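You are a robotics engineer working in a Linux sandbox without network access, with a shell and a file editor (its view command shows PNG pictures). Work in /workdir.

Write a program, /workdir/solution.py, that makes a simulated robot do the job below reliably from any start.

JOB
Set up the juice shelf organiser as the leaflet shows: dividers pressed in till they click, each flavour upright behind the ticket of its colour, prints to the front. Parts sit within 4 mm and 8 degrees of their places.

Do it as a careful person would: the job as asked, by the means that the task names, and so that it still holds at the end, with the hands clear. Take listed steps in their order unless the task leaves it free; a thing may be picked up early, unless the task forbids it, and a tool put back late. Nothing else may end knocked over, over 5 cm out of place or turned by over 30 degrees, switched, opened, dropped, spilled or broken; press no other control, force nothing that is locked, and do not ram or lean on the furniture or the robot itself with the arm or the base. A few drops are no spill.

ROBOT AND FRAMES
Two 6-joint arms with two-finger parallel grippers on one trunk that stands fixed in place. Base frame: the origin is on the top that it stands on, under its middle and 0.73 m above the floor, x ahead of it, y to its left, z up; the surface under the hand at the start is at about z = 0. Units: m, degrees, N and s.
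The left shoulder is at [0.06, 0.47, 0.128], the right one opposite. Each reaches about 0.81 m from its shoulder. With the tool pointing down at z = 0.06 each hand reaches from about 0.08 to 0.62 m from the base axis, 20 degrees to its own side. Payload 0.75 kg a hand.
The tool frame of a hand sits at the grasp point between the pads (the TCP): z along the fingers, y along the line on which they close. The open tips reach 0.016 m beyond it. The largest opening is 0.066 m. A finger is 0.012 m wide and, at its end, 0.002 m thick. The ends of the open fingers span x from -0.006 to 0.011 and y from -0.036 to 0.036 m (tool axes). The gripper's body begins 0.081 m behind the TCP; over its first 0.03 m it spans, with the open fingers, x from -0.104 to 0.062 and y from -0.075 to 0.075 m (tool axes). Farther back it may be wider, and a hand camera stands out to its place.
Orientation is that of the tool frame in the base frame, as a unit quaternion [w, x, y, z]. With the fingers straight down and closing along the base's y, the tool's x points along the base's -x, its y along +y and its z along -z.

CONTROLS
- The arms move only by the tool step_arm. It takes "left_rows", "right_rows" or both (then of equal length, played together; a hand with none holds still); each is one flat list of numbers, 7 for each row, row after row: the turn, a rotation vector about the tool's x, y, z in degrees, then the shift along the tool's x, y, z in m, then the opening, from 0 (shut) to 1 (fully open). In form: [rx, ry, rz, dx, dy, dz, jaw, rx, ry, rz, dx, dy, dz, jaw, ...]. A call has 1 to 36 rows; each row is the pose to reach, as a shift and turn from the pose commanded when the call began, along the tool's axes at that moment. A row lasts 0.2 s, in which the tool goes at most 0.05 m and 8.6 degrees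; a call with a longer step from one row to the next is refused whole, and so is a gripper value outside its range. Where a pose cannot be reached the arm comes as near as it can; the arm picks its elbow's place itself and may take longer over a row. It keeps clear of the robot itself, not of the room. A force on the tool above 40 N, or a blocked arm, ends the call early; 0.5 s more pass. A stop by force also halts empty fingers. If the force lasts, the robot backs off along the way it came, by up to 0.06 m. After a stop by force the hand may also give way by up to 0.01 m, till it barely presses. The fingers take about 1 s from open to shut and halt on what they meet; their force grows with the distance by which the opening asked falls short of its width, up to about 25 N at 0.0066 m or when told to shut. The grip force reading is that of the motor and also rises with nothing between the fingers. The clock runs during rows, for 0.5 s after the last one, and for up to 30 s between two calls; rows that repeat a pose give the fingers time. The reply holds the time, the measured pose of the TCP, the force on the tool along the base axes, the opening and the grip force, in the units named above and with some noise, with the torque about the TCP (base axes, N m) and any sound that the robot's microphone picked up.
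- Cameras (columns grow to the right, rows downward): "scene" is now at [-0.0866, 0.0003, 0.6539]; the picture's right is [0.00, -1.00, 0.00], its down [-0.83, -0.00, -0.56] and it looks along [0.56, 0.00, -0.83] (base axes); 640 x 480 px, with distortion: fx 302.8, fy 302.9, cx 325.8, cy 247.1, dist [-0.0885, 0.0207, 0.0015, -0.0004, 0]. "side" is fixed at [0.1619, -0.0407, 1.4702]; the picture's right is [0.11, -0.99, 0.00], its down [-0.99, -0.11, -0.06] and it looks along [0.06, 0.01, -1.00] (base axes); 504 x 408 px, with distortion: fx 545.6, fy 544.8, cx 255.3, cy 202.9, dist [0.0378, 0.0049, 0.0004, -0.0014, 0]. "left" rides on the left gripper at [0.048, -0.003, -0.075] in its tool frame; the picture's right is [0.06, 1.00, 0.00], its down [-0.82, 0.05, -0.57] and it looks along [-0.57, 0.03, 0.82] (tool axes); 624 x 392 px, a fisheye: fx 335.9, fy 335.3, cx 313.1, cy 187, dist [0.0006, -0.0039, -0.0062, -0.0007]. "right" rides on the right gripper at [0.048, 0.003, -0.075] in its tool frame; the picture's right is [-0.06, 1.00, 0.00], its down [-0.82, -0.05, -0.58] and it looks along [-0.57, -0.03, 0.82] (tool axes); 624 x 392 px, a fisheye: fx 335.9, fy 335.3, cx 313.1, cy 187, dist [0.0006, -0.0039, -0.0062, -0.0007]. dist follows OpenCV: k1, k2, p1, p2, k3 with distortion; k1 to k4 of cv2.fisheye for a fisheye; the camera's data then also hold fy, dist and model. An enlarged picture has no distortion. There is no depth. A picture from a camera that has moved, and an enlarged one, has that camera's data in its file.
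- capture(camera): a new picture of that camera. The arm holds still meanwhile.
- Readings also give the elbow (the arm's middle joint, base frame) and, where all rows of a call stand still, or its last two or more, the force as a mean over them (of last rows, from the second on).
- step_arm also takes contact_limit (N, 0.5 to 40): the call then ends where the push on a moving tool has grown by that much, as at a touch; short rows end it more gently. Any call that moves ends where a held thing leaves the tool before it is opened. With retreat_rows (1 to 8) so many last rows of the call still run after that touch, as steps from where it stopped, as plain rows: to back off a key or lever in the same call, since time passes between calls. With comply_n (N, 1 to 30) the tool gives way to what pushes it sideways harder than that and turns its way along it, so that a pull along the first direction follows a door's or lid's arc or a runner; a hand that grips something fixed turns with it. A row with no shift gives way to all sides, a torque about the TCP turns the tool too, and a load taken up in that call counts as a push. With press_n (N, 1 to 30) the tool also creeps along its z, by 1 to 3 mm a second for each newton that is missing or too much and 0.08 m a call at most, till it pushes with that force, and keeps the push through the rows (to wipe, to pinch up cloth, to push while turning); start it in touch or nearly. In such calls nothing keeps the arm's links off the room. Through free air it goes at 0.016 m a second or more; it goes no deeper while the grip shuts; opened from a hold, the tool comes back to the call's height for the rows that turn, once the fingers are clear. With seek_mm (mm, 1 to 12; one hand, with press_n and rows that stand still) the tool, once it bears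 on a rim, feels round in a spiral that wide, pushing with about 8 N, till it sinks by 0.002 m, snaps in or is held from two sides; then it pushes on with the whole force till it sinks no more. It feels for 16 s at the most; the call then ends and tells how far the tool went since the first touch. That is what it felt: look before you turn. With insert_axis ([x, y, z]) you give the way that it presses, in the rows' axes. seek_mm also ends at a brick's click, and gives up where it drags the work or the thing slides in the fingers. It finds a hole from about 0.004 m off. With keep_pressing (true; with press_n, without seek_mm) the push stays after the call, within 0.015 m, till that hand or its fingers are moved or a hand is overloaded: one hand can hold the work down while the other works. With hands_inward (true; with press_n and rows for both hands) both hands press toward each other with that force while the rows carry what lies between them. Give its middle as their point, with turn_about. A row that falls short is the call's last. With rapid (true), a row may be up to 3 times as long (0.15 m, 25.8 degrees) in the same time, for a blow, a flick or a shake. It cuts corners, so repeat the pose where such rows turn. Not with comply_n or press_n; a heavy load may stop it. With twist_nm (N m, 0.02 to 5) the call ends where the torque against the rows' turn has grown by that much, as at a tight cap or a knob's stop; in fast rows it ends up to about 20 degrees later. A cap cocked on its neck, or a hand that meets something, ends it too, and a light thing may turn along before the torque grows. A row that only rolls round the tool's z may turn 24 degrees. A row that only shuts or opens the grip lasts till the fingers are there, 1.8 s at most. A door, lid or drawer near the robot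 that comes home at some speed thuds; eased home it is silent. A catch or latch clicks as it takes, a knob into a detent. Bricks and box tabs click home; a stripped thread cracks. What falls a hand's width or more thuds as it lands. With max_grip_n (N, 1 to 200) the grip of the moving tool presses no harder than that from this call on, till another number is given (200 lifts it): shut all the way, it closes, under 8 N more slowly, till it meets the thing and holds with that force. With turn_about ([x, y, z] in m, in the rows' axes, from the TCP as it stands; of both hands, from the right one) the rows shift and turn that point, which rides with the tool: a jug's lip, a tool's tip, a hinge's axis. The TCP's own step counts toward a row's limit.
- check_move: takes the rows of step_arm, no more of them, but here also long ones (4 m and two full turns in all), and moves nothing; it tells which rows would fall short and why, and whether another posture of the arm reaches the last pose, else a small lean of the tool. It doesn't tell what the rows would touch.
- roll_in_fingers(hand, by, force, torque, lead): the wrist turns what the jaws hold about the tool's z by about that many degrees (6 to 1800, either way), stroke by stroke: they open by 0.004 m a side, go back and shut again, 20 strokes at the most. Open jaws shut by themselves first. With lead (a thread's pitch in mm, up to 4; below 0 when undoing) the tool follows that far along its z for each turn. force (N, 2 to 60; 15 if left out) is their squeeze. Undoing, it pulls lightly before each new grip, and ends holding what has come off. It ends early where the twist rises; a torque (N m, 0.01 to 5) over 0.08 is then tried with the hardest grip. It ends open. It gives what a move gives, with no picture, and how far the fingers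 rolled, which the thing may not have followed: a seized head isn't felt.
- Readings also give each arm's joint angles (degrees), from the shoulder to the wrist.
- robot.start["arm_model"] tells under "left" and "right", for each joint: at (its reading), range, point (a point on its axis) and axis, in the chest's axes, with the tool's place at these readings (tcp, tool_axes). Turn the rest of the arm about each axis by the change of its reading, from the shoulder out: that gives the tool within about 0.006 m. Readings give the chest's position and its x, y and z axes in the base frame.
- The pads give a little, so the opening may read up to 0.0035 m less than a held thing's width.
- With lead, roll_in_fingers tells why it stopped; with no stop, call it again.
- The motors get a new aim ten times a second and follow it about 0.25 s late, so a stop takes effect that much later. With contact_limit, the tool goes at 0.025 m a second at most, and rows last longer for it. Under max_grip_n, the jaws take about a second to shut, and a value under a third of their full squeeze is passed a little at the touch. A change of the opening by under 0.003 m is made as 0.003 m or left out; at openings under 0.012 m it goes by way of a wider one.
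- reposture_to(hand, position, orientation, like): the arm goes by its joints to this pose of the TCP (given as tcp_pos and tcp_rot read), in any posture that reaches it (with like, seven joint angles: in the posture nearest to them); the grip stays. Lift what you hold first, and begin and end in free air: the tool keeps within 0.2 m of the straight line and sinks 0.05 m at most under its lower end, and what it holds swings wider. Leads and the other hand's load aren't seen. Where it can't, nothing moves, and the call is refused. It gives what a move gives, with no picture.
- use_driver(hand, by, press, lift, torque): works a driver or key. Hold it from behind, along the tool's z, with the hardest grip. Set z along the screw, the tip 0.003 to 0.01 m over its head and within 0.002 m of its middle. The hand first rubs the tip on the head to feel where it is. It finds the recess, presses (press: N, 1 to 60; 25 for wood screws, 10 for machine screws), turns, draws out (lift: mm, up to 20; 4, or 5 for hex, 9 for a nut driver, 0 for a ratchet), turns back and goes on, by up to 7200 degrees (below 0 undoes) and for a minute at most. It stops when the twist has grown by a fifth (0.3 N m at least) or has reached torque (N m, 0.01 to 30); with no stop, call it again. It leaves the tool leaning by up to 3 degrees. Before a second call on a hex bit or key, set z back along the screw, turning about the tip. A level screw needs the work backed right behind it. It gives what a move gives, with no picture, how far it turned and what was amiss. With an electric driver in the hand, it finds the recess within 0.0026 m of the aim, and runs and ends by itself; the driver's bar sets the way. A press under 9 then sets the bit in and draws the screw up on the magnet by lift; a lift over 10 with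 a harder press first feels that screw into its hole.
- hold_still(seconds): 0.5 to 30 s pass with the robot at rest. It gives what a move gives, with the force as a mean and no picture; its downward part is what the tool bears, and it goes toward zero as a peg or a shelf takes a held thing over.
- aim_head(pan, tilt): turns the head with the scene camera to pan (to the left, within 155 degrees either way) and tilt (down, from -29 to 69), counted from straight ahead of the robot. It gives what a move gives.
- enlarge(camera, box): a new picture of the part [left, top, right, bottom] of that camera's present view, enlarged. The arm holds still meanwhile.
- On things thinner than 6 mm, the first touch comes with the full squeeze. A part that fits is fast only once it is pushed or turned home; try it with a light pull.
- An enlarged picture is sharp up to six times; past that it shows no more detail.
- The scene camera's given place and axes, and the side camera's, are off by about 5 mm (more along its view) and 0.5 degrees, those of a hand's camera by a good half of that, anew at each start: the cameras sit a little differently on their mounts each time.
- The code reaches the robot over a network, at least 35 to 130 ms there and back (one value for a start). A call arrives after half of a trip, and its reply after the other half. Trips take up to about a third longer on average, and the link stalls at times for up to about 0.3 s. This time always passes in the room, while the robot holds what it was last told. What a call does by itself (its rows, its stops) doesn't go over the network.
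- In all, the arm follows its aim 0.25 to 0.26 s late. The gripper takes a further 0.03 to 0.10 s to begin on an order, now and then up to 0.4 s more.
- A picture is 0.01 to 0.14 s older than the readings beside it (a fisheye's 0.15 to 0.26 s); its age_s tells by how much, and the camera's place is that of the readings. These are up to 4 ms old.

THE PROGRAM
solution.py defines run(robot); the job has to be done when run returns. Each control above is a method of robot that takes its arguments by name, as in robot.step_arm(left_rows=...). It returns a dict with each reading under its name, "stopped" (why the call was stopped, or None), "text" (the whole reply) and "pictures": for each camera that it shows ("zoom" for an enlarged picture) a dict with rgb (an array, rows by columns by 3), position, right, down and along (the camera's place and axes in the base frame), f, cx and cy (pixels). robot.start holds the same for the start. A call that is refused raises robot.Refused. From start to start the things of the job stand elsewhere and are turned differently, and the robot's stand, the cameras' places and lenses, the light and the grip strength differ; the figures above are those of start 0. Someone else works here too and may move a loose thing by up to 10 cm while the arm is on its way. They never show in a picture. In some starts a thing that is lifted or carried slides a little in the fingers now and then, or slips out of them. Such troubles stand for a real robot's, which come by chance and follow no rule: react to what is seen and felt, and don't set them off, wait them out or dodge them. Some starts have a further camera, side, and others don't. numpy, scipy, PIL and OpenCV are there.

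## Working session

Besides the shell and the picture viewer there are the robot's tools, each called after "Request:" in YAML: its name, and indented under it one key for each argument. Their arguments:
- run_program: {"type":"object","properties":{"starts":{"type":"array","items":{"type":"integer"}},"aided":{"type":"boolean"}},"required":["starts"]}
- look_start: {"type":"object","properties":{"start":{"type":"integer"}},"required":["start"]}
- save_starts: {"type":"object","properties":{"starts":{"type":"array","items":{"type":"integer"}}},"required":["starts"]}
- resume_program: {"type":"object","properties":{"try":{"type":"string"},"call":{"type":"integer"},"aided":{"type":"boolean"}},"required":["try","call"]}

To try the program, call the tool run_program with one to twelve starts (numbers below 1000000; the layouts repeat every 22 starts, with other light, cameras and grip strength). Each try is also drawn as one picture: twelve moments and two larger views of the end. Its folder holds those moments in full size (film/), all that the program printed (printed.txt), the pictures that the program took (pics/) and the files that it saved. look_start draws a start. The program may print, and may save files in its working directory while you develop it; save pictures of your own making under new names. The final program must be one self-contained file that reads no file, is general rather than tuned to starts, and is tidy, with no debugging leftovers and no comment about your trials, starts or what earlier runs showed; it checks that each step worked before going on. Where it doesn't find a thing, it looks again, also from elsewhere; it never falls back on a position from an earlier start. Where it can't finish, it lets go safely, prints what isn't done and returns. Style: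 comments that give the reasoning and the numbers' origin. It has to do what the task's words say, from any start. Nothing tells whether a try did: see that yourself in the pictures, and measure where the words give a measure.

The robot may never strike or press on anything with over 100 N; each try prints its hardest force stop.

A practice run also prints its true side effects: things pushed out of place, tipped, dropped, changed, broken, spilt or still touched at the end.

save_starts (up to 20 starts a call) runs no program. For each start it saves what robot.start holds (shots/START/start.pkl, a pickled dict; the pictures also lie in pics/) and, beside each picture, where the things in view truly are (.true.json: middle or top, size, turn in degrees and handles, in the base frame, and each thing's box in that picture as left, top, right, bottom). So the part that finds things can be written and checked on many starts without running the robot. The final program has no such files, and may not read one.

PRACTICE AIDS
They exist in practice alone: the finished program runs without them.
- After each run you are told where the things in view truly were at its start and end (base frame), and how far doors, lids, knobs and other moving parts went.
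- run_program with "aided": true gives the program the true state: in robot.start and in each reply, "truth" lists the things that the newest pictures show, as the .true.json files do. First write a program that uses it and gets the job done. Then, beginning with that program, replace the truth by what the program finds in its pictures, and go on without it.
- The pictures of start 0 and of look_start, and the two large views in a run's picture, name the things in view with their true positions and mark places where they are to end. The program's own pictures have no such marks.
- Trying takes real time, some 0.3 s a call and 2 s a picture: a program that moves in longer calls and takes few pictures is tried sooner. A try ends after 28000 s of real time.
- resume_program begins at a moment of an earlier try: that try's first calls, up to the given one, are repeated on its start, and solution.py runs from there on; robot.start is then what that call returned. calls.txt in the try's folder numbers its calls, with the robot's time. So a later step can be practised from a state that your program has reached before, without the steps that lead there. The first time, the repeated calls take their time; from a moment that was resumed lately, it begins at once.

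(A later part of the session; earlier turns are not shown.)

```bash
cd /workdir && cat src/h_world.py
```

```text
# ------------------------------------------------------------------ what is known of the table


def pointing_down(x, y, z, yaw=0.0):
    return flat_pose(x, y, z, yaw) @ turn(EY, math.pi)


class Head:
    """The scene camera.  It is aimed once, so that its pose can be learned."""

    def __init__(self, robot, pan, tilt):
        self.robot = robot
        robot.aim_head(pan=pan, tilt=tilt)
        self.wide = robot.capture(camera="scene")["pictures"]["scene"]
        self.nominal = camera_pose(self.wide)
        self.rig = Rig(self.nominal)

    def enlarged(self, box):
        zoom = self.robot.enlarge(camera="scene", box=box)["pictures"]["zoom"]
        return View(zoom["rgb"], zoom["f"], (zoom["cx"], zoom["cy"]), self.rig, inv(self.nominal) @ camera_pose(zoom))

    def picture(self, point, radius):
        c = apply(inv(self.rig.T), point)
        xy, (k1, k2) = c[:2] / c[2], self.wide["dist"][:2]
        uv = xy * (1 + k1 * (xy @ xy) + k2 * (xy @ xy) ** 2) * self.wide["f"] + [self.wide["cx"], self.wide["cy"]]
        half = min(200, max(40, radius / c[2] * self.wide["f"]))
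        return self.enlarged(box_around(uv, 4 * half / 3, half, *self.wide["rgb"].shape[1::-1]))

    def whole_table(self):
        """Twelve enlarged pictures as one; those in the middle come first and set the brightness."""
        cells = sorted(itertools.product(range(4), range(3)), key=lambda c: abs(c[0] - 1.5) + 0.6 * abs(c[1] - 1))
        tiles = [self.enlarged([34 + 144 * i, 70 + 108 * j, 184 + 144 * i, 182 + 108 * j]) for i, j in cells]
        return reproject(tiles, self.rig, np.eye(4), 1100, (1100, 660), (2200, 1210))


class World:
    """The robot, and where the things are believed to be."""

    def __init__(self, robot, pan, tilt):
        self.arms = [Arm(robot, "left"), Arm(robot, "right")]
        for arm in self.arms:
            arm.reposture(arm.joints(self.parking(arm)))
        self.head = Head(robot, pan, tilt)
        # The head's post leans back from its foot by 12 degrees or more.
        self.fixed = [Body(POST_FOOT, np.eye(4), margin=5 * MM), Body(POST, shift(x=6 * MM) @ turn(EY, -12 * DEG), margin=8 * MM)]
        self.deck = self.tray = self.board = self.leaflet = None
        self.table = self.before = None  # the head's last view of it all, and its last picture with no plate astray
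        self.things, self.lanes = [], FLAVOURS
        self.ghosts = []  # where lost things were; the arms keep clear of that till the head has looked
        self.mirages = []  # shadows and dark corners that the head has taken for things
        self.missing = [Body(CARTON, None, name + " carton", name) for name in FLAVOURS * 2]
        self.missing += [Body(STOP, None, "back stop", "stop") for _ in LANES]

    @property
    def flats(self):
        return [body for body in (self.deck, self.tray, self.board) if body]

    def bodies(self, *without):
        return [b for b in self.flats + [self.leaflet] + self.things if b and b not in without]

    def robot_bodies(self):
        return [body for arm in self.arms for body in arm.bodies()] + self.fixed[:1]

    def other(self, arm):
        return self.arms[arm is self.arms[0]]

    def space(self, arm):
        doubt = 0 if arm.sightings else 0.02  # an arm that hasn't been measured yet is some degrees off
        return Space(arm, [Body(b.shape, b.T, margin=b.margin + doubt)
                           for b in self.bodies() + self.ghosts + self.fixed + self.other(arm).bodies()])

    def own_space(self, arm, *without):
        """The space that an arm will have when the other is parked."""
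        return Space(arm, self.bodies(*without) + self.fixed + self.other(arm).bodies()[:1])

    def move_flat(self, flat, T):
        for body in self.things:
            if body.on is flat:
                body.T = T @ inv(flat.T) @ body.T
        flat.T = T

    def add(self, body):
        body.on = next((flat for flat in self.flats if level_at(body.middle, [flat]) > 0), None)
        self.things.append(body)
        body.placed = False

    def lose(self, body, mirage=False):
        self.things = [b for b in self.things if b is not body]
        self.mirages += [body.at(body.T)] if mirage and body.shape is not CARTON else []
        self.missing.append(body)
        self.ghosts.append(body.at(body.T))

    def vacant_slots(self, shape, flat, others):
        """The poses in which a plate can stand in the tray or the deck."""
        if flat is self.tray:
            slots = [b.T for b in stock_on(flat.T) if b.shape is shape]
        else:
            slots = [flat.T @ shift(x * MM, -66 * MM * (shape is TICKET), 4 * MM) for x in (LANES if shape is TICKET else SLOTS)]
        return [T @ turn(EZ, a) for T in slots for a in (0, math.pi)
                if all(math.dist(apply(T, shape.middle), other.middle) > 0.015 for other in others if other.shape is shape)]

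    def tray_slots(self, shape):
        return self.vacant_slots(shape, self.tray, self.things)

    # -- moving about

    def travel(self, arm, T):
        goal, opening = arm.joints(T), max(arm.opening, arm.jaw * FULL_OPENING)
        legs = goal is not None and self.space(arm).route(arm.q, goal, opening, arm.load)
        if not legs:
            raise Trouble(f"no clear way for the {arm.hand} hand")
        arm.local = np.eye(4) if apart(arm.T, T)[0] > 0.05 else arm.local
        arm.follow(*legs)

    @staticmethod
    def parking(arm):
        """Out to the side, where the arm hides nothing of the table from the head."""
        return pointing_down(0.27, 0.48 * arm.side, 0.28)

    def park(self, arm):
        if apart(arm.T, self.parking(arm))[0] > 0.03:
            self.travel(arm, self.parking(arm))
        if not arm.in_step:
            arm.reposture(arm.q)

    # -- looking with the head

    def picture_table(self):
        for arm in self.arms:
            self.park(arm)
        self.table, self.ghosts = None, []
        self.table = self.head.whole_table()
        self.table.blockers = self.robot_bodies()
        return self.table

    def first_survey(self):
        view = self.picture_table()
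        deck = find_deck(view)
        tray, board = find_tray_and_board(view, [deck[1]])
        if min(deck[0], tray[0]) < 0.45:
            raise Trouble("can't make out the deck and the tray")
        level_camera(view, [fit for fit in (deck, tray, board) if fit and fit[0] > 0.55])
        self.deck, self.tray, self.board = deck[1], Body(TRAY, tray[1].T, "tray"), board and board[1]
        self.leaflet = find_leaflet(view, self.flats)[1]
        self.leaflet.margin = 3 * MM
        self.fixed.append(Body(WALL, level_part(self.leaflet.T), margin=0.01))
        for body in stock_on(self.tray.T):
            self.add(body)
            body.placed = True
        self.search(view)
        # A ticket's colour is in the band along its top; the leaflet's view from above shows each lane's.
        tickets = [body for body in self.things if body.shape is TICKET]
        bands = [patch_on(ticket.T, (-22, 22), -2.4, (33, 42)) for ticket in tickets]
        for ticket, name in zip(tickets, flavours_at(view, bands, self.things)):
            ticket.name, ticket.tint = name + " ticket", name
        panels = [patch_on(self.leaflet.T, (x - 7, x + 7), -0.5, (42, 68)) for x in (125, 151.5, 178)]
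        self.lanes, self.before = flavours_at(view, panels, self.things), (view.rgb, small_things(view, self.things))
        view.made.clear()

    def search(self, view, mirages=()):
        """Looks for the things that are missing."""
        for body in [b for b in self.missing if b.shape in PLATES]:
            self.search_plate(view, body, self.bodies() + list(mirages))
        for shape in (CARTON, STOP):
            wanted = [body.tint for body in self.missing if body.shape is shape]
            for found in find_loose(view, shape, wanted, self.bodies() + list(mirages), self.bodies() if shape is STOP else self.flats):
                body = next(b for b in self.missing if b.shape is shape and b.tint == found.tint)
                self.missing.remove(body)
                body.T, body.doubtful = found.T, found.doubtful
                self.add(body)
                if shape is CARTON:
                    turn_dot_back(view, body, self.bodies())

    def search_plate(self, view, body, others):
        """Looks for a divider or ticket near where it was last: in the slots, or else lying or standing about."""
        trials = [Body(body.shape, T) for flat in (self.tray, self.deck) for T in self.vacant_slots(body.shape, flat, others)
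                  if math.dist(T[:2, 3], body.T[:2, 3]) < 0.05 and apart(T, body.T)[1] < 90 * DEG]
        share, T = max([(fit_in_hole([view], trial, trial.T, others, 1.5 * MM), trial.T) for trial in trials] + [(0, None)],
                       key=lambda fit: fit[0])
        fallen = find_fallen(view, self.before, body, others) if share < 0.55 and view is self.table else None
        if fallen is not None or share > 0.35:
            body.fallen = body.doubtful = fallen is not None
            body.T = fallen if body.fallen else T
            self.missing.remove(body)
            self.add(body)
            if body.shape is TICKET and body.fallen:
                body.unread = True
                read_ticket(view, body, others)

    def survey(self):
        """Checks that each thing is where it is believed to be, and looks for those that aren't."""
        view = self.picture_table()
        for flat in self.flats:
            others = self.bodies(flat)
            share, found, loose = best_fit(view, flat.shape, [flat.T], others, flat.name, (6, 4, 3, 3))
            if share < 0.6:
                others = [b for b in others if b.on is not flat]
                share, found, loose = max((share, found, loose), find_again(view, flat, others), key=lambda f: f[0])
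            if share > 0.4:
                self.move_flat(flat, moved_for(view, found, loose.T))
        for body in list(self.things):
            trial, others = body.at(body.T), self.bodies(body)
            # In the deck, the head sees a ticket only edge on.
            if seen_share(view, body, others) > 0.35 and not (body.shape is TICKET and body.on is self.deck):
                align([view], [trial], others, [trial], [near_to(trial, body.T, 2 * MM, 1.5 * DEG)], (6, 4, 3, 3), 250)
                if evidence([view], trial, others)[1] < 0.15:
                    self.lose(body)
        self.ghosts = []
        self.search(view, self.mirages)
        if not any(body.shape in PLATES and (body.fallen or body in self.missing) for body in self.things + self.missing):
            self.before = view.rgb, small_things(view, self.things)
        view.made.clear()
        self.hunt()

    def confirm(self):
        """Takes a closer look at the doubtful things, and gives up those that it doesn't bear out."""
        for body in [body for body in self.things if body.doubtful]:
            arm, body.doubtful = self.stand_off_from(body), False
            if not (arm and self.look_at(arm, body)):
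                self.lose(body, mirage=True)

    def hunt(self):
        """Looks with the hands' cameras for what the head hasn't found, first where things hide the top from it."""
        spots = np.array([(x, y, 0.02) for x in np.arange(0.05, 0.66, 0.02) for y in np.arange(-0.6, 0.61, 0.02)])
        worth = 0.1 + hidden(spots, self.head.rig.T[:3, 3], self.bodies())
        worth *= ~hidden(spots, 5 * EZ, [b for b in self.bodies() + self.robot_bodies() if b.shape is not TRAY])
        worth *= apply(inv(self.leaflet.T), spots)[:, 1] < 0
        for body in (b for b in self.missing if b.T is not None):
            worth += 1.0 * (np.linalg.norm(spots[:, :2] - body.middle[:2], axis=1) < 0.1)
        near = np.array([np.linalg.norm(spots - spot, axis=1) < 0.09 for spot in spots])
        for _ in range(14):
            self.confirm()
            if not self.missing:
                return
            k = (near @ worth).argmax()
            worth[near[k]] *= 0.3
            arm = self.stand_off(spots[near[k]], EZ)
            if arm:
                view = self.look(arm)
                self.search(view)
                worth[view.shows(view.project(spots), 30) & ~hidden(spots, view.T[:3, 3], self.bodies() + view.blockers)] *= 0.1
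        self.mirages = []

    # -- looking with a hand

    def stand_off(self, points, normals, arms=None):
        """Takes a free hand to where its camera sees most of some points on faces, and returns that arm, or None."""
        options = []
        for arm in arms or [arm for arm in self.arms if not arm.held]:
            for q in self.viewpoints(arm, points.mean(0), 8, -0.2):
                eye = (arm.tool_at(q) @ arm.fisheye_mount)[:3, 3]
                facing = np.maximum(0, (normals * unit(eye - points)).sum(1)) * ~hidden(points, eye, self.bodies())
                options.append((facing.sum() / math.dist(eye, points.mean(0)), arm, q))
        if not options:
            return None
        _, arm, q = max(options, key=lambda option: option[0])
        self.park(self.other(arm))
        self.travel(arm, arm.tool_at(q))
        return arm

    def stand_off_from(self, body, arms=None):
        return self.stand_off(apply(body.T, body.shape.skin[:, :3]), body.shape.skin[:, 3:] @ body.T[:3, :3].T, arms)

    def fix_rig(self, view, flat, spread):
        """Fits the camera's pose to a flat thing and what is placed on it.  Returns whether it could."""
        others, guess = self.bodies(), view.rig.T
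        seen = [flat] + [b for b in self.things if b.on is flat and b.placed]

        def tried(T):
            view.rig.T = T
            align([view], seen, others, [view.rig], [near_to(view.rig, guess, *spread)], (8, 5, 3, 3), 400)
            shares, counts = np.transpose([support([view], body, others, 2.0) for body in seen])
            # Many edges run alike, so that a far match has to be a much better one.
            moved = math.dist(*(apply(inv(P), flat.middle) for P in (guess, view.rig.T)))
            return shares @ counts / (counts.sum() + 10) - min(0.2, moved / 0.1), view.rig.T

        found = [tried(guess)]
        if found[0][0] < 0.75:
            view.rig.T = guess
            cameras = slide(view, seen, others, 70, np.radians([-2, 0, 2]), (0.98, 1, 1.02), 4)
            found += [tried(camera @ inv(view.mount)) for camera in cameras]
        share, T = max(found, key=lambda f: f[0])
        view.rig.T, view.share = T if share > 0.55 else guess, share
        return share > 0.55

    def look(self, arm, flat=None, point=None):
        """A picture from the hand.  A flat thing in it tells the tool's height and lean, and where that thing lies.
        If too little of that shows, it will do that the head sees it in its place."""
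        view = arm.picture(point, 1.0)
        modelled, arm.local = view.rig.T, np.eye(4)
        view.blockers = hand_bodies(modelled, arm.opening)[:2] + arm.bodies()[7:]
        # The arm's model is good to about 2 mm.
        if flat and self.fix_rig(view, flat, (2 * MM, (0.3 * DEG, 0.3 * DEG, 0.7 * DEG))):
            T = level_part(modelled @ inv(view.rig.T) @ flat.T)
            view.rig.T = T @ inv(flat.T) @ view.rig.T
            self.move_flat(flat, T)
            arm.local = view.rig.T @ inv(modelled)
        elif flat and not self.lies_still(flat):
            raise Trouble(f"the {flat.name} isn't where it was")
        view.blockers = hand_bodies(arm.T, arm.opening)[:2]
        return view

    def lies_still(self, flat):
        return any(math.dist(apply(inv(view.rig.T), flat.middle), apply(inv(self.head.rig.T), flat.middle)) < 6 * MM
                   for view in self.head_view(flat.middle, flat))

    def head_view(self, point, flat):
        """The head's close view of a place by a flat thing, as a list that is empty if it can't be matched to that."""
        view = self.head.picture(point, 0.1).on(Rig(self.head.rig.T))
        view.blockers = self.robot_bodies()
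        matched = self.fix_rig(view, flat, (3 * MM, (0.1 * DEG, 0.1 * DEG, 0.5 * DEG)))
        view.blockers = [body for arm in self.arms for body in arm.bodies()[:7]]
        return [view] if matched else []

    def look_at(self, arm, body):
        """Finds a thing's pose from close by, before the hand goes for it.  Returns whether it was there."""
        slotted = body.on and in_slot(body)
        view = self.look(arm, body.on if slotted or body.on is self.deck else None, body.middle)
        was, others = body.T, self.bodies(body)
        if body.fallen:
            found = find_fallen(self.table, self.before, body, others, view)
            self.table.made.clear()
            body.T, share = (was, 0) if found is None else (found, 1)
        else:
            share = fit_in_hole([view], body, was, others) if slotted else self.refit(view, body)
        if body.shape is STOP and (share < 0.55 or tilt_of(body.T) > 5 * DEG):
            # From the head, a black thing's attitudes are easily taken for each other.
            unseen = covered(view, view.blockers + [b for b in others if b.tint])
            fits = fit_near(view, STOP, "stop", view.project(apply(was, STOP.middle)), others, others, unseen)
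            _, share, trial = max(fits + [(*settle_fit([view], body, others, others, (3,)), body)], key=lambda f: f[0])
            # Some cameras show black as grey, and then only the edges speak for it.
            share, body.T = max(share, evidence([view], Body(STOP, trial.T), others)[1]), trial.T
        if share < 0.3:
            body.T = was
        elif body.shape is CARTON:
            turn_dot_back(view, body, others)
        elif body.unread:
            read_ticket(view, body, others)
        return share >= 0.3

    def refit(self, view, body):
        """Fits a loose thing that is within 2 cm or so of its believed pose."""
        was, others = body.T, self.bodies(body)

        def fit(starts, tilt):
            return best_of([view], body, starts, others, lambda b: [
                near_to(b, b.T, 10 * MM, (tilt * DEG, tilt * DEG, 6 * DEG)), rests(b, others, 1.5 * MM)])

        reach = min(150, 0.025 * view.f / np.linalg.norm(body.middle - view.T[:3, 3]))
        cameras = slide(view, [body], others, reach, np.radians([-6, -3, 0, 3, 6]), (0.94, 0.97, 1, 1.03, 1.06), 4)
        starts = [was] + [view.T @ inv(camera) @ was for camera in cameras]
        top = body.shape.corners.max(0) * EZ
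        if body.shape is CARTON and tilt_of(was) < 6 * DEG:  # from above, little shows of whether it stands straight
            share = fit([flat_pose(*apply(T, top) - top, yaw_of(T)) for T in starts], 0.5)
            if share > 0.55:
                return share
        share = fit(starts, 6)
        tipped = [nudge(body.T, np.r_[0, 0, 0, s * axis * 4 * DEG]) for axis in body.T[:3, :2].T for s in (-1, 1)]
        return fit([body.T] + [shift(*apply(body.T, top) - apply(T, top)) @ T for T in tipped], 6) if share < 0.6 else share

    def look_in_hand(self, arm, views):
        """Finds how the held thing sits in the fingers.  It may have swung about the pads or slid down."""
        T, body, soft = arm.T, arm.held, arm.held.shape is CARTON
        pads, was = T @ shift(*PADS), T @ inv(arm.grip.tool)
        squeeze = 1 - np.abs(arm.grip.tool[:3, 1]) * (1 - arm.opening / (arm.grip.width + 0.5 * MM))
        seen = Body(carton_shape(squeeze) if soft else body.shape, was)

        def beliefs(slack):
            # The pads hold a plate square to them; a carton gives, and a back stop may be caught by its rib.
            cocked = 1.0 if soft else 0.3 if body.shape in PLATES else min(2, 0.4 * slack)
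            spread = np.array([slack * MM, 0.5 * MM, slack * MM, cocked * DEG, slack * DEG, max(0.5, cocked) * DEG])
            return lambda trial: [([trial], lambda P: between(np.eye(4), inv(pads) @ P @ inv(was) @ pads) / spread)]

        def slid(angles, drops):
            return [shift(z=-drop * MM) @ pads @ turn(EY, a * DEG) @ inv(pads) @ was for a in angles for drop in drops]

        share = best_of(views, seen, [was], self.bodies(), beliefs(1.0))
        for slack, enough, starts in ((5, 0.55, slid((0, -3, 3), (-2, 1, 5))),
                                      (5, 0.3, slid((0, -6, 6, -11, 11, -17, 17, -24, 24), (0, 5, 10, 16))),
                                      (20, 0, slid(range(-70, 71, 7), (0, 6)))):
            trial = seen.at(was)
            better = best_of(views, trial, starts, self.bodies(), beliefs(slack))
            if better > (share + 0.05 if slack < 20 else 0.4):
                share, seen = better, trial
            if share > enough:
                break
        if share > 0.2:
            arm.grip = arm.grip._replace(tool=inv(seen.T) @ T)
        return share

    # -- learning the arms

    def viewpoints(self, arm, target, count, slope=-0.42):
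        """Postures, as unlike as can be, from which the hand's camera sees a point from above the cartons.
        A line of sight with a slope of -0.42 to the tool's axis passes between the open fingertips."""
        space, found, sight = self.own_space(arm), [], unit([slope, 0, 1])
        outward = unit((target - arm.shoulder[:3, 3]) * [1, 1, 0])
        for distance in (0.29, 0.34, 0.4):
            for yaw, lean, aside in itertools.product(range(0, 360, 30), (-20, 0, 20, 35), (-20, 0, 20)):
                R = rot(np.cross(outward, EZ) * lean * DEG + outward * aside * DEG) @ pointing_down(0, 0, 0, yaw * DEG)[:3, :3]
                T = pose(R, target - R @ (distance * sight + arm.fisheye_mount[:3, 3]))
                q = arm.joints(T)
                if q is not None and T[2, 3] > TALLEST + 0.06 and (R @ sight)[2] < -0.7 and space.gap(q, FULL_OPENING) > 0.029:
                    found.append(q)
            if len(found) > 8 * count:
                break
        found = np.reshape(found, (-1, 6))
        chosen = [found[np.abs(found[:, 3:] - [0, 1.5, 0]).sum(1).argmin()]] if len(found) else []
        while len(chosen) < min(count, len(found)):
            gaps = np.linalg.norm((found[:, None] - chosen) * [1, 1, 1, 1, 1, 0.3], axis=2).min(1)
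            chosen.append(found[gaps.argmax()])
        return sorted(chosen, key=lambda q: q[5] * np.sign(np.mean(chosen, axis=0)[5] - arm.q[5] + 1e-6))

    def sight_camera(self, arm, view, anchor):
        """Finds the tool's pose from one of its pictures of a flat thing, for the arm's model."""
        guess, known = view.rig.T, len(arm.sightings)
        seen = [b for b in self.bodies(self.leaflet) if b is anchor or known == 0]
        reach, rolls = (170, np.arange(-8, 9, 2)) if known == 0 else (60, np.arange(-4, 5, 2))
        best = (0.0, None, None)
        for camera in slide(view, seen, self.bodies(), reach, np.radians(rolls), (0.92, 0.96, 1, 1.04, 1.08), 3):
            view.rig.T = camera @ inv(view.mount)
            beliefs = [near_to(view.rig, guess, 0.02, 4 * DEG)]
            align([view], seen, self.bodies(), [view.rig], beliefs, (16, 10, 6), most=300)
            covariance = align([view], [anchor], self.bodies(), [view.rig], beliefs, (4, 3, 3))
            share, count = support([view], anchor, self.bodies())
            best = max(best, (share * (count > 100), view.rig.T, covariance), key=lambda b: b[0])
        share, T, covariance = best
        if share > 0.6:
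            if anchor is not self.deck:
                # Only the height and the tilt count in full: the head can't place it exactly beside the deck.
                lever = np.cross(EZ, T[:3, 3] - anchor.T[:3, 3])
                loose = np.array([np.r_[4 * MM * EX, 0, 0, 0], np.r_[4 * MM * EY, 0, 0, 0], np.r_[lever, EZ] * 0.5 * DEG])
                covariance = covariance + loose.T @ loose
            return T, covariance
        return None

    def seat_camera(self, arm, views):
        """Finds how the camera sits on the hand, from the open fingers.  They alone stay sharp in the mean picture."""
        here = shift(z=1)  # any place off the top will do
        mean = np.mean([view.rgb for view in views], axis=0).astype(np.uint8)
        view = View(mean, views[0].f, views[0].centre, Rig(here), inv(arm.camera_error) @ views[0].mount)
        fingers = hand_bodies(here, arm.opening)[:2]
        found = []
        for camera in slide(view, fingers, fingers, 60, (-0.01, 0, 0.01), np.arange(0.88, 1.16, 0.02), 3):
            view.rig.T = camera @ inv(view.mount)
            align([view], fingers, fingers, [view.rig], [near_to(view.rig, here, 6 * MM, 0.4 * DEG)], (12, 6, 3, 3, 3))
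            found.append((sum(support([view], finger, fingers)[0] for finger in fingers), view.rig.T))
        arm.camera_error = inv(here) @ max(found, key=lambda f: f[0])[1]

    def calibrate(self, arm):
        """The readings are some degrees off.  Pictures of the deck and of the nearer plate tell by how much."""
        arm.fingers(FULL_OPENING)
        plate = min(self.flats[1:], key=lambda body: np.linalg.norm(body.middle - arm.shoulder[:3, 3]))
        shots = []
        for anchor, count in ((self.deck, 4), (plate, 2)):
            for q in self.viewpoints(arm, anchor.middle, count):
                self.travel(arm, arm.tool_at(q))
                shots.append((arm.picture(), arm.q, anchor))
        self.seat_camera(arm, [view for view, _, _ in shots])
        for view, q, anchor in shots:
            view.rig.T, view.mount = arm.modelled(q), arm.camera_error @ view.mount
            view.blockers = hand_bodies(view.rig.T, arm.opening)[:2]
            sighting = self.sight_camera(arm, view, anchor)
            if sighting:
                arm.learn(q, *sighting)
        if len(arm.sightings) < 3:
            raise Trouble(f"the {arm.hand} hand's camera doesn't make out the deck")

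    def get_ready(self):
        self.first_survey()
        for arm in self.arms:
            self.calibrate(arm)
            self.park(arm)
        # The arms were measured against the deck, so it must not have been moved meanwhile.
        if not self.lies_still(self.deck):
            raise Trouble("the deck isn't where it was")
        self.hunt()
```

```bash
cd /workdir && cat src/g_route.py src/e_clear.py; cat exp/s14.py
```

```text
# ------------------------------------------------------------------ ways through free air

TALLEST = 0.14  # a carton on the deck, with a little to spare


def hand_pieces(T, opening, load):
    return Pieces(hand_bodies(T, opening) + ([load.at(T @ load.T)] if load else []))


class Space:
    """What one arm has to keep clear of."""

    def __init__(self, arm, bodies):
        self.arm, self.things = arm, Pieces(bodies)
        self.pedestal, self.guard = Pieces(arm.bodies()[:1]), Pieces([arm.guard])

    def hand_gap(self, T, opening, load=None):
        """The least gap of the hand, and of a load (a body in the tool's frame), from the things and the top."""
        pieces = hand_pieces(T, opening, load)
        return min(pieces.low[:, 2].min(), *(pieces.gaps(other, 0.03)[2].min(initial=0.03)
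                                             for other in (self.things, self.pedestal)))

    def arm_gap(self, q, opening):
        upper, fore, wrist = self.arm.arm_bodies(q)
        gap = min(self.things.gap([upper, fore, wrist]), self.pedestal.gap([wrist]), wrist.corners[:, 2].min())
        if q[2] > 100 * DEG:  # with a straighter elbow the hand is far from the guard, which goes by the commanded pose
            gap = min(gap, self.guard.gap(hand_bodies(self.arm.aim_for(q, 0), opening)))
        return gap

    def gap(self, q, opening, load=None):
        T, upper = self.arm.tool_at(q), self.arm.arm_bodies(q)[0]
        return min(self.hand_gap(T, opening, load), self.arm_gap(q, opening), hand_pieces(T, opening, load).gap([upper]) + 0.015)

    def toll(self, path, length, opening, load, ends):
        """What a path costs for passing things by less than 26 mm, and its tightest posture.  It may not come within
        7 mm, which the tool strays by; near an end (place, gap) that has less, it only has to draw away."""
        toll, at, tightest = 0.0, 0.0, (math.inf, None)
        while at < length:
            q = np.array([np.interp(at / length, np.linspace(0, 1, len(path)), column) for column in np.transpose(path)])
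            gap, place = self.gap(q, opening, load), self.arm.tool_at(q)[:3, 3]
            if gap < min([7 * MM] + [least + 0.1 * math.dist(place, end) - MM for end, least in ends]):
                return math.inf, q
            step = max(4 * MM, 0.7 * gap)
            toll += 15 * step * (max(0, 0.026 - gap) / 0.02) ** 2
            at, tightest = at + step, min(tightest, (gap, q), key=lambda t: t[0])
        return toll, tightest[1]

    def stopovers(self, q, opening, load):
        """A posture and others above and beside it, each with the height of the lowest point of hand and load.
        Where the arm is too short, the tool leans outward, but not so far that a carton would swing."""
        T = self.arm.tool_at(q)
        lowest = hand_pieces(T, opening, load).low[:, 2].min()
        inward = unit((self.arm.shoulder - T)[:3, 3] * [1, 1, 0])
        steps = [0 * EZ] + [rot(EZ * angle * DEG) @ inward * distance
                            for distance in (0.025, 0.055, 0.11) for angle in (0, -45, 45, -90, 90, 180)]
        found = [(q, lowest)]
        for height in sorted({max(lowest, z) for z in (0, 0.1, TALLEST + 0.015, TALLEST + 0.04, TALLEST + 0.1)}):
            for step in steps[int(height == lowest):]:
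                for lean in (0, 6, 13):
                    there = self.arm.joints(nudge(T, np.r_[step + (height - lowest) * EZ, np.cross(EZ, inward) * lean * DEG]))
                    if there is not None and np.abs(there - q).max() < 70 * DEG:
                        found.append((there, height))
                        break
        return found

    def route(self, start, goal, opening, load=None):
        """Legs of a clear path between two postures, or None.  The cheapest way by the stopovers around both is sought
        over and over, and its legs are tried as they come up."""
        out, back = (self.stopovers(q, opening, load) for q in (start, goal))
        nodes, heights = (np.array(column) for column in zip(*out, *back))
        tools = np.array([self.arm.tool_at(q) for q in nodes])
        steps, turns = tools[None, :, :3, 3] - tools[:, None, :3, 3], nodes[None] - nodes[:, None]
        lengths = np.linalg.norm(steps, axis=2) + 0.15 * np.abs(turns).max(2) + 1e-6
        # Things may have been moved, but none is taller than a carton, so a long way is safest above that height.
        low = np.clip((TALLEST + 0.04 - np.minimum.outer(heights, heights)) / 0.06, 0, 1)
        costs = 0.06 + lengths + 4 * low * np.linalg.norm(steps[..., :2], axis=2)
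        ends = [(tools[k, :3, 3], self.gap(nodes[k], opening, load)) for k in (0, len(out))]
        legs, untried = {}, np.ones_like(costs)
        while len(legs) < 200:
            # The more legs have been tried, the less is hoped of the others.
            before = dijkstra(costs + 0.015 * len(legs) * untried, indices=0, return_predecessors=True)[1]
            way, j = [], len(out)
            while before[j] >= 0:
                way, j = [(before[j], j)] + way, before[j]
            if all(leg in legs for leg in way):
                return [legs[leg] for leg in way] or None
            i, j = next(leg for leg in way if leg not in legs)
            if j != len(out) and self.gap(nodes[j], opening, load) < min(7 * MM, *(gap for _, gap in ends)):
                costs[:, j] = math.inf
                continue
            straight = (i < len(out)) == (j < len(out)) and self.arm.line(tools[j], tools[i])
            legs[i, j], untried[i, j] = straight or [nodes[j]], 0
            toll, q = self.toll([nodes[i], *legs[i, j]], lengths[i, j], opening, load, ends)
            # Legs that pass the same tight place will fare no better.
            share = np.clip(((q - nodes)[:, None] * turns).sum(2) / ((turns ** 2).sum(2) + 1e-9), 0, 1)
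            near = np.linalg.norm(nodes[:, None] + share[..., None] * turns - q, axis=2) < 3 * DEG
            costs += min(0.3, 0.3 * toll) * near * untried
            costs[i, j] += toll
        return None
# ------------------------------------------------------------------ clearances


def distinct(directions, count):
    """The directions without repeats or opposites, filled up with copies to `count`."""
    kept = []
    for d in directions:
        if all(abs(d @ other) < 0.9998 for other in kept):
            kept.append(d)
    return np.resize(kept[:count], (count, 3))


@functools.lru_cache(maxsize=None)
def packed(shape):
    """For each piece of a shape 16 corners, then 8 face normals and 6 edge directions; and the pieces' radii."""
    rows = [np.vstack([np.resize(s.core, (16, 3)), distinct(s.planes[:, :3], 8),
                       distinct([unit(b - a) for a, b, _, _ in s.edges], 6)]) for s in shape.solids]
    return np.array(rows), np.array([s.radius for s in shape.solids])


class Pieces:
    """The convex pieces of some bodies, laid out so that many pairs can be tested at once."""

    def __init__(self, bodies):
        self.owners = [body for body in bodies for _ in body.shape.solids]
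        self.rows = np.concatenate([packed(b.shape)[0] @ b.T[:3, :3].T for b in bodies] + [np.zeros((0, 30, 3))])
        self.rows[:, :16] += np.reshape([body.T[:3, 3] for body in self.owners], (-1, 1, 3))
        self.radius = np.concatenate([packed(b.shape)[1] + b.margin for b in bodies] + [np.zeros(0)])
        self.low = self.rows[:, :16].min(1) - self.radius[:, None]
        self.high = self.rows[:, :16].max(1) + self.radius[:, None]

    def gaps(self, other, within):
        """The pairs of pieces that may be nearer than `within`, and their gaps along the best parting axis."""
        boxes = np.maximum(self.low[:, None] - other.high[None], other.low[None] - self.high[:, None]).max(2)
        i, j = np.nonzero(boxes < within)
        a, b = self.rows[i], other.rows[j]
        crossed = np.cross(a[:, 24:, None], b[:, None, 24:]).reshape(-1, 36, 3)
        crossed = unit(np.where((crossed ** 2).sum(2, keepdims=True) < 1e-8, EZ, crossed))
        axes = np.concatenate([a[:, 16:24], b[:, 16:24], crossed], 1).transpose(0, 2, 1)
        pa, pb = a[:, :16] @ axes, b[:, :16] @ axes
        gap = np.maximum(pa.min(1) - pb.max(1), pb.min(1) - pa.max(1)).max(1)
        return i, j, gap - self.radius[i] - other.radius[j]

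    def gap(self, bodies, within=0.03):
        """The least gap between these pieces and the bodies, up to `within`; below zero where they overlap."""
        return Pieces(bodies).gaps(self, within)[2].min(initial=within)

    def each_gap(self, bodies, within=0.03):
        """The same for each of these pieces."""
        _, j, gap = Pieces(bodies).gaps(self, within)
        out = np.full(len(self.owners), within)
        np.minimum.at(out, j, gap)
        return out

    def near(self, bodies, within):
        """Those of the owners that are nearer to the bodies than `within`."""
        _, j, gap = Pieces(bodies).gaps(self, within)
        return list({id(self.owners[k]): self.owners[k] for k in j[gap < within]}.values())
from dev import *
ims=[]
for r in ('038_start55','034_start43','037_start51','025_start28','029_start36','031_start38'):
    v=first_view(r); im=v.rgb[330:1010,1400:2200][:,:,::-1]; ims.append(cv2.resize(im,(470,400),interpolation=cv2.INTER_AREA))
cv2.imwrite('/workdir/v/a.jpg',np.vstack([np.hstack(ims[:3]),np.hstack(ims[3:])]))
```

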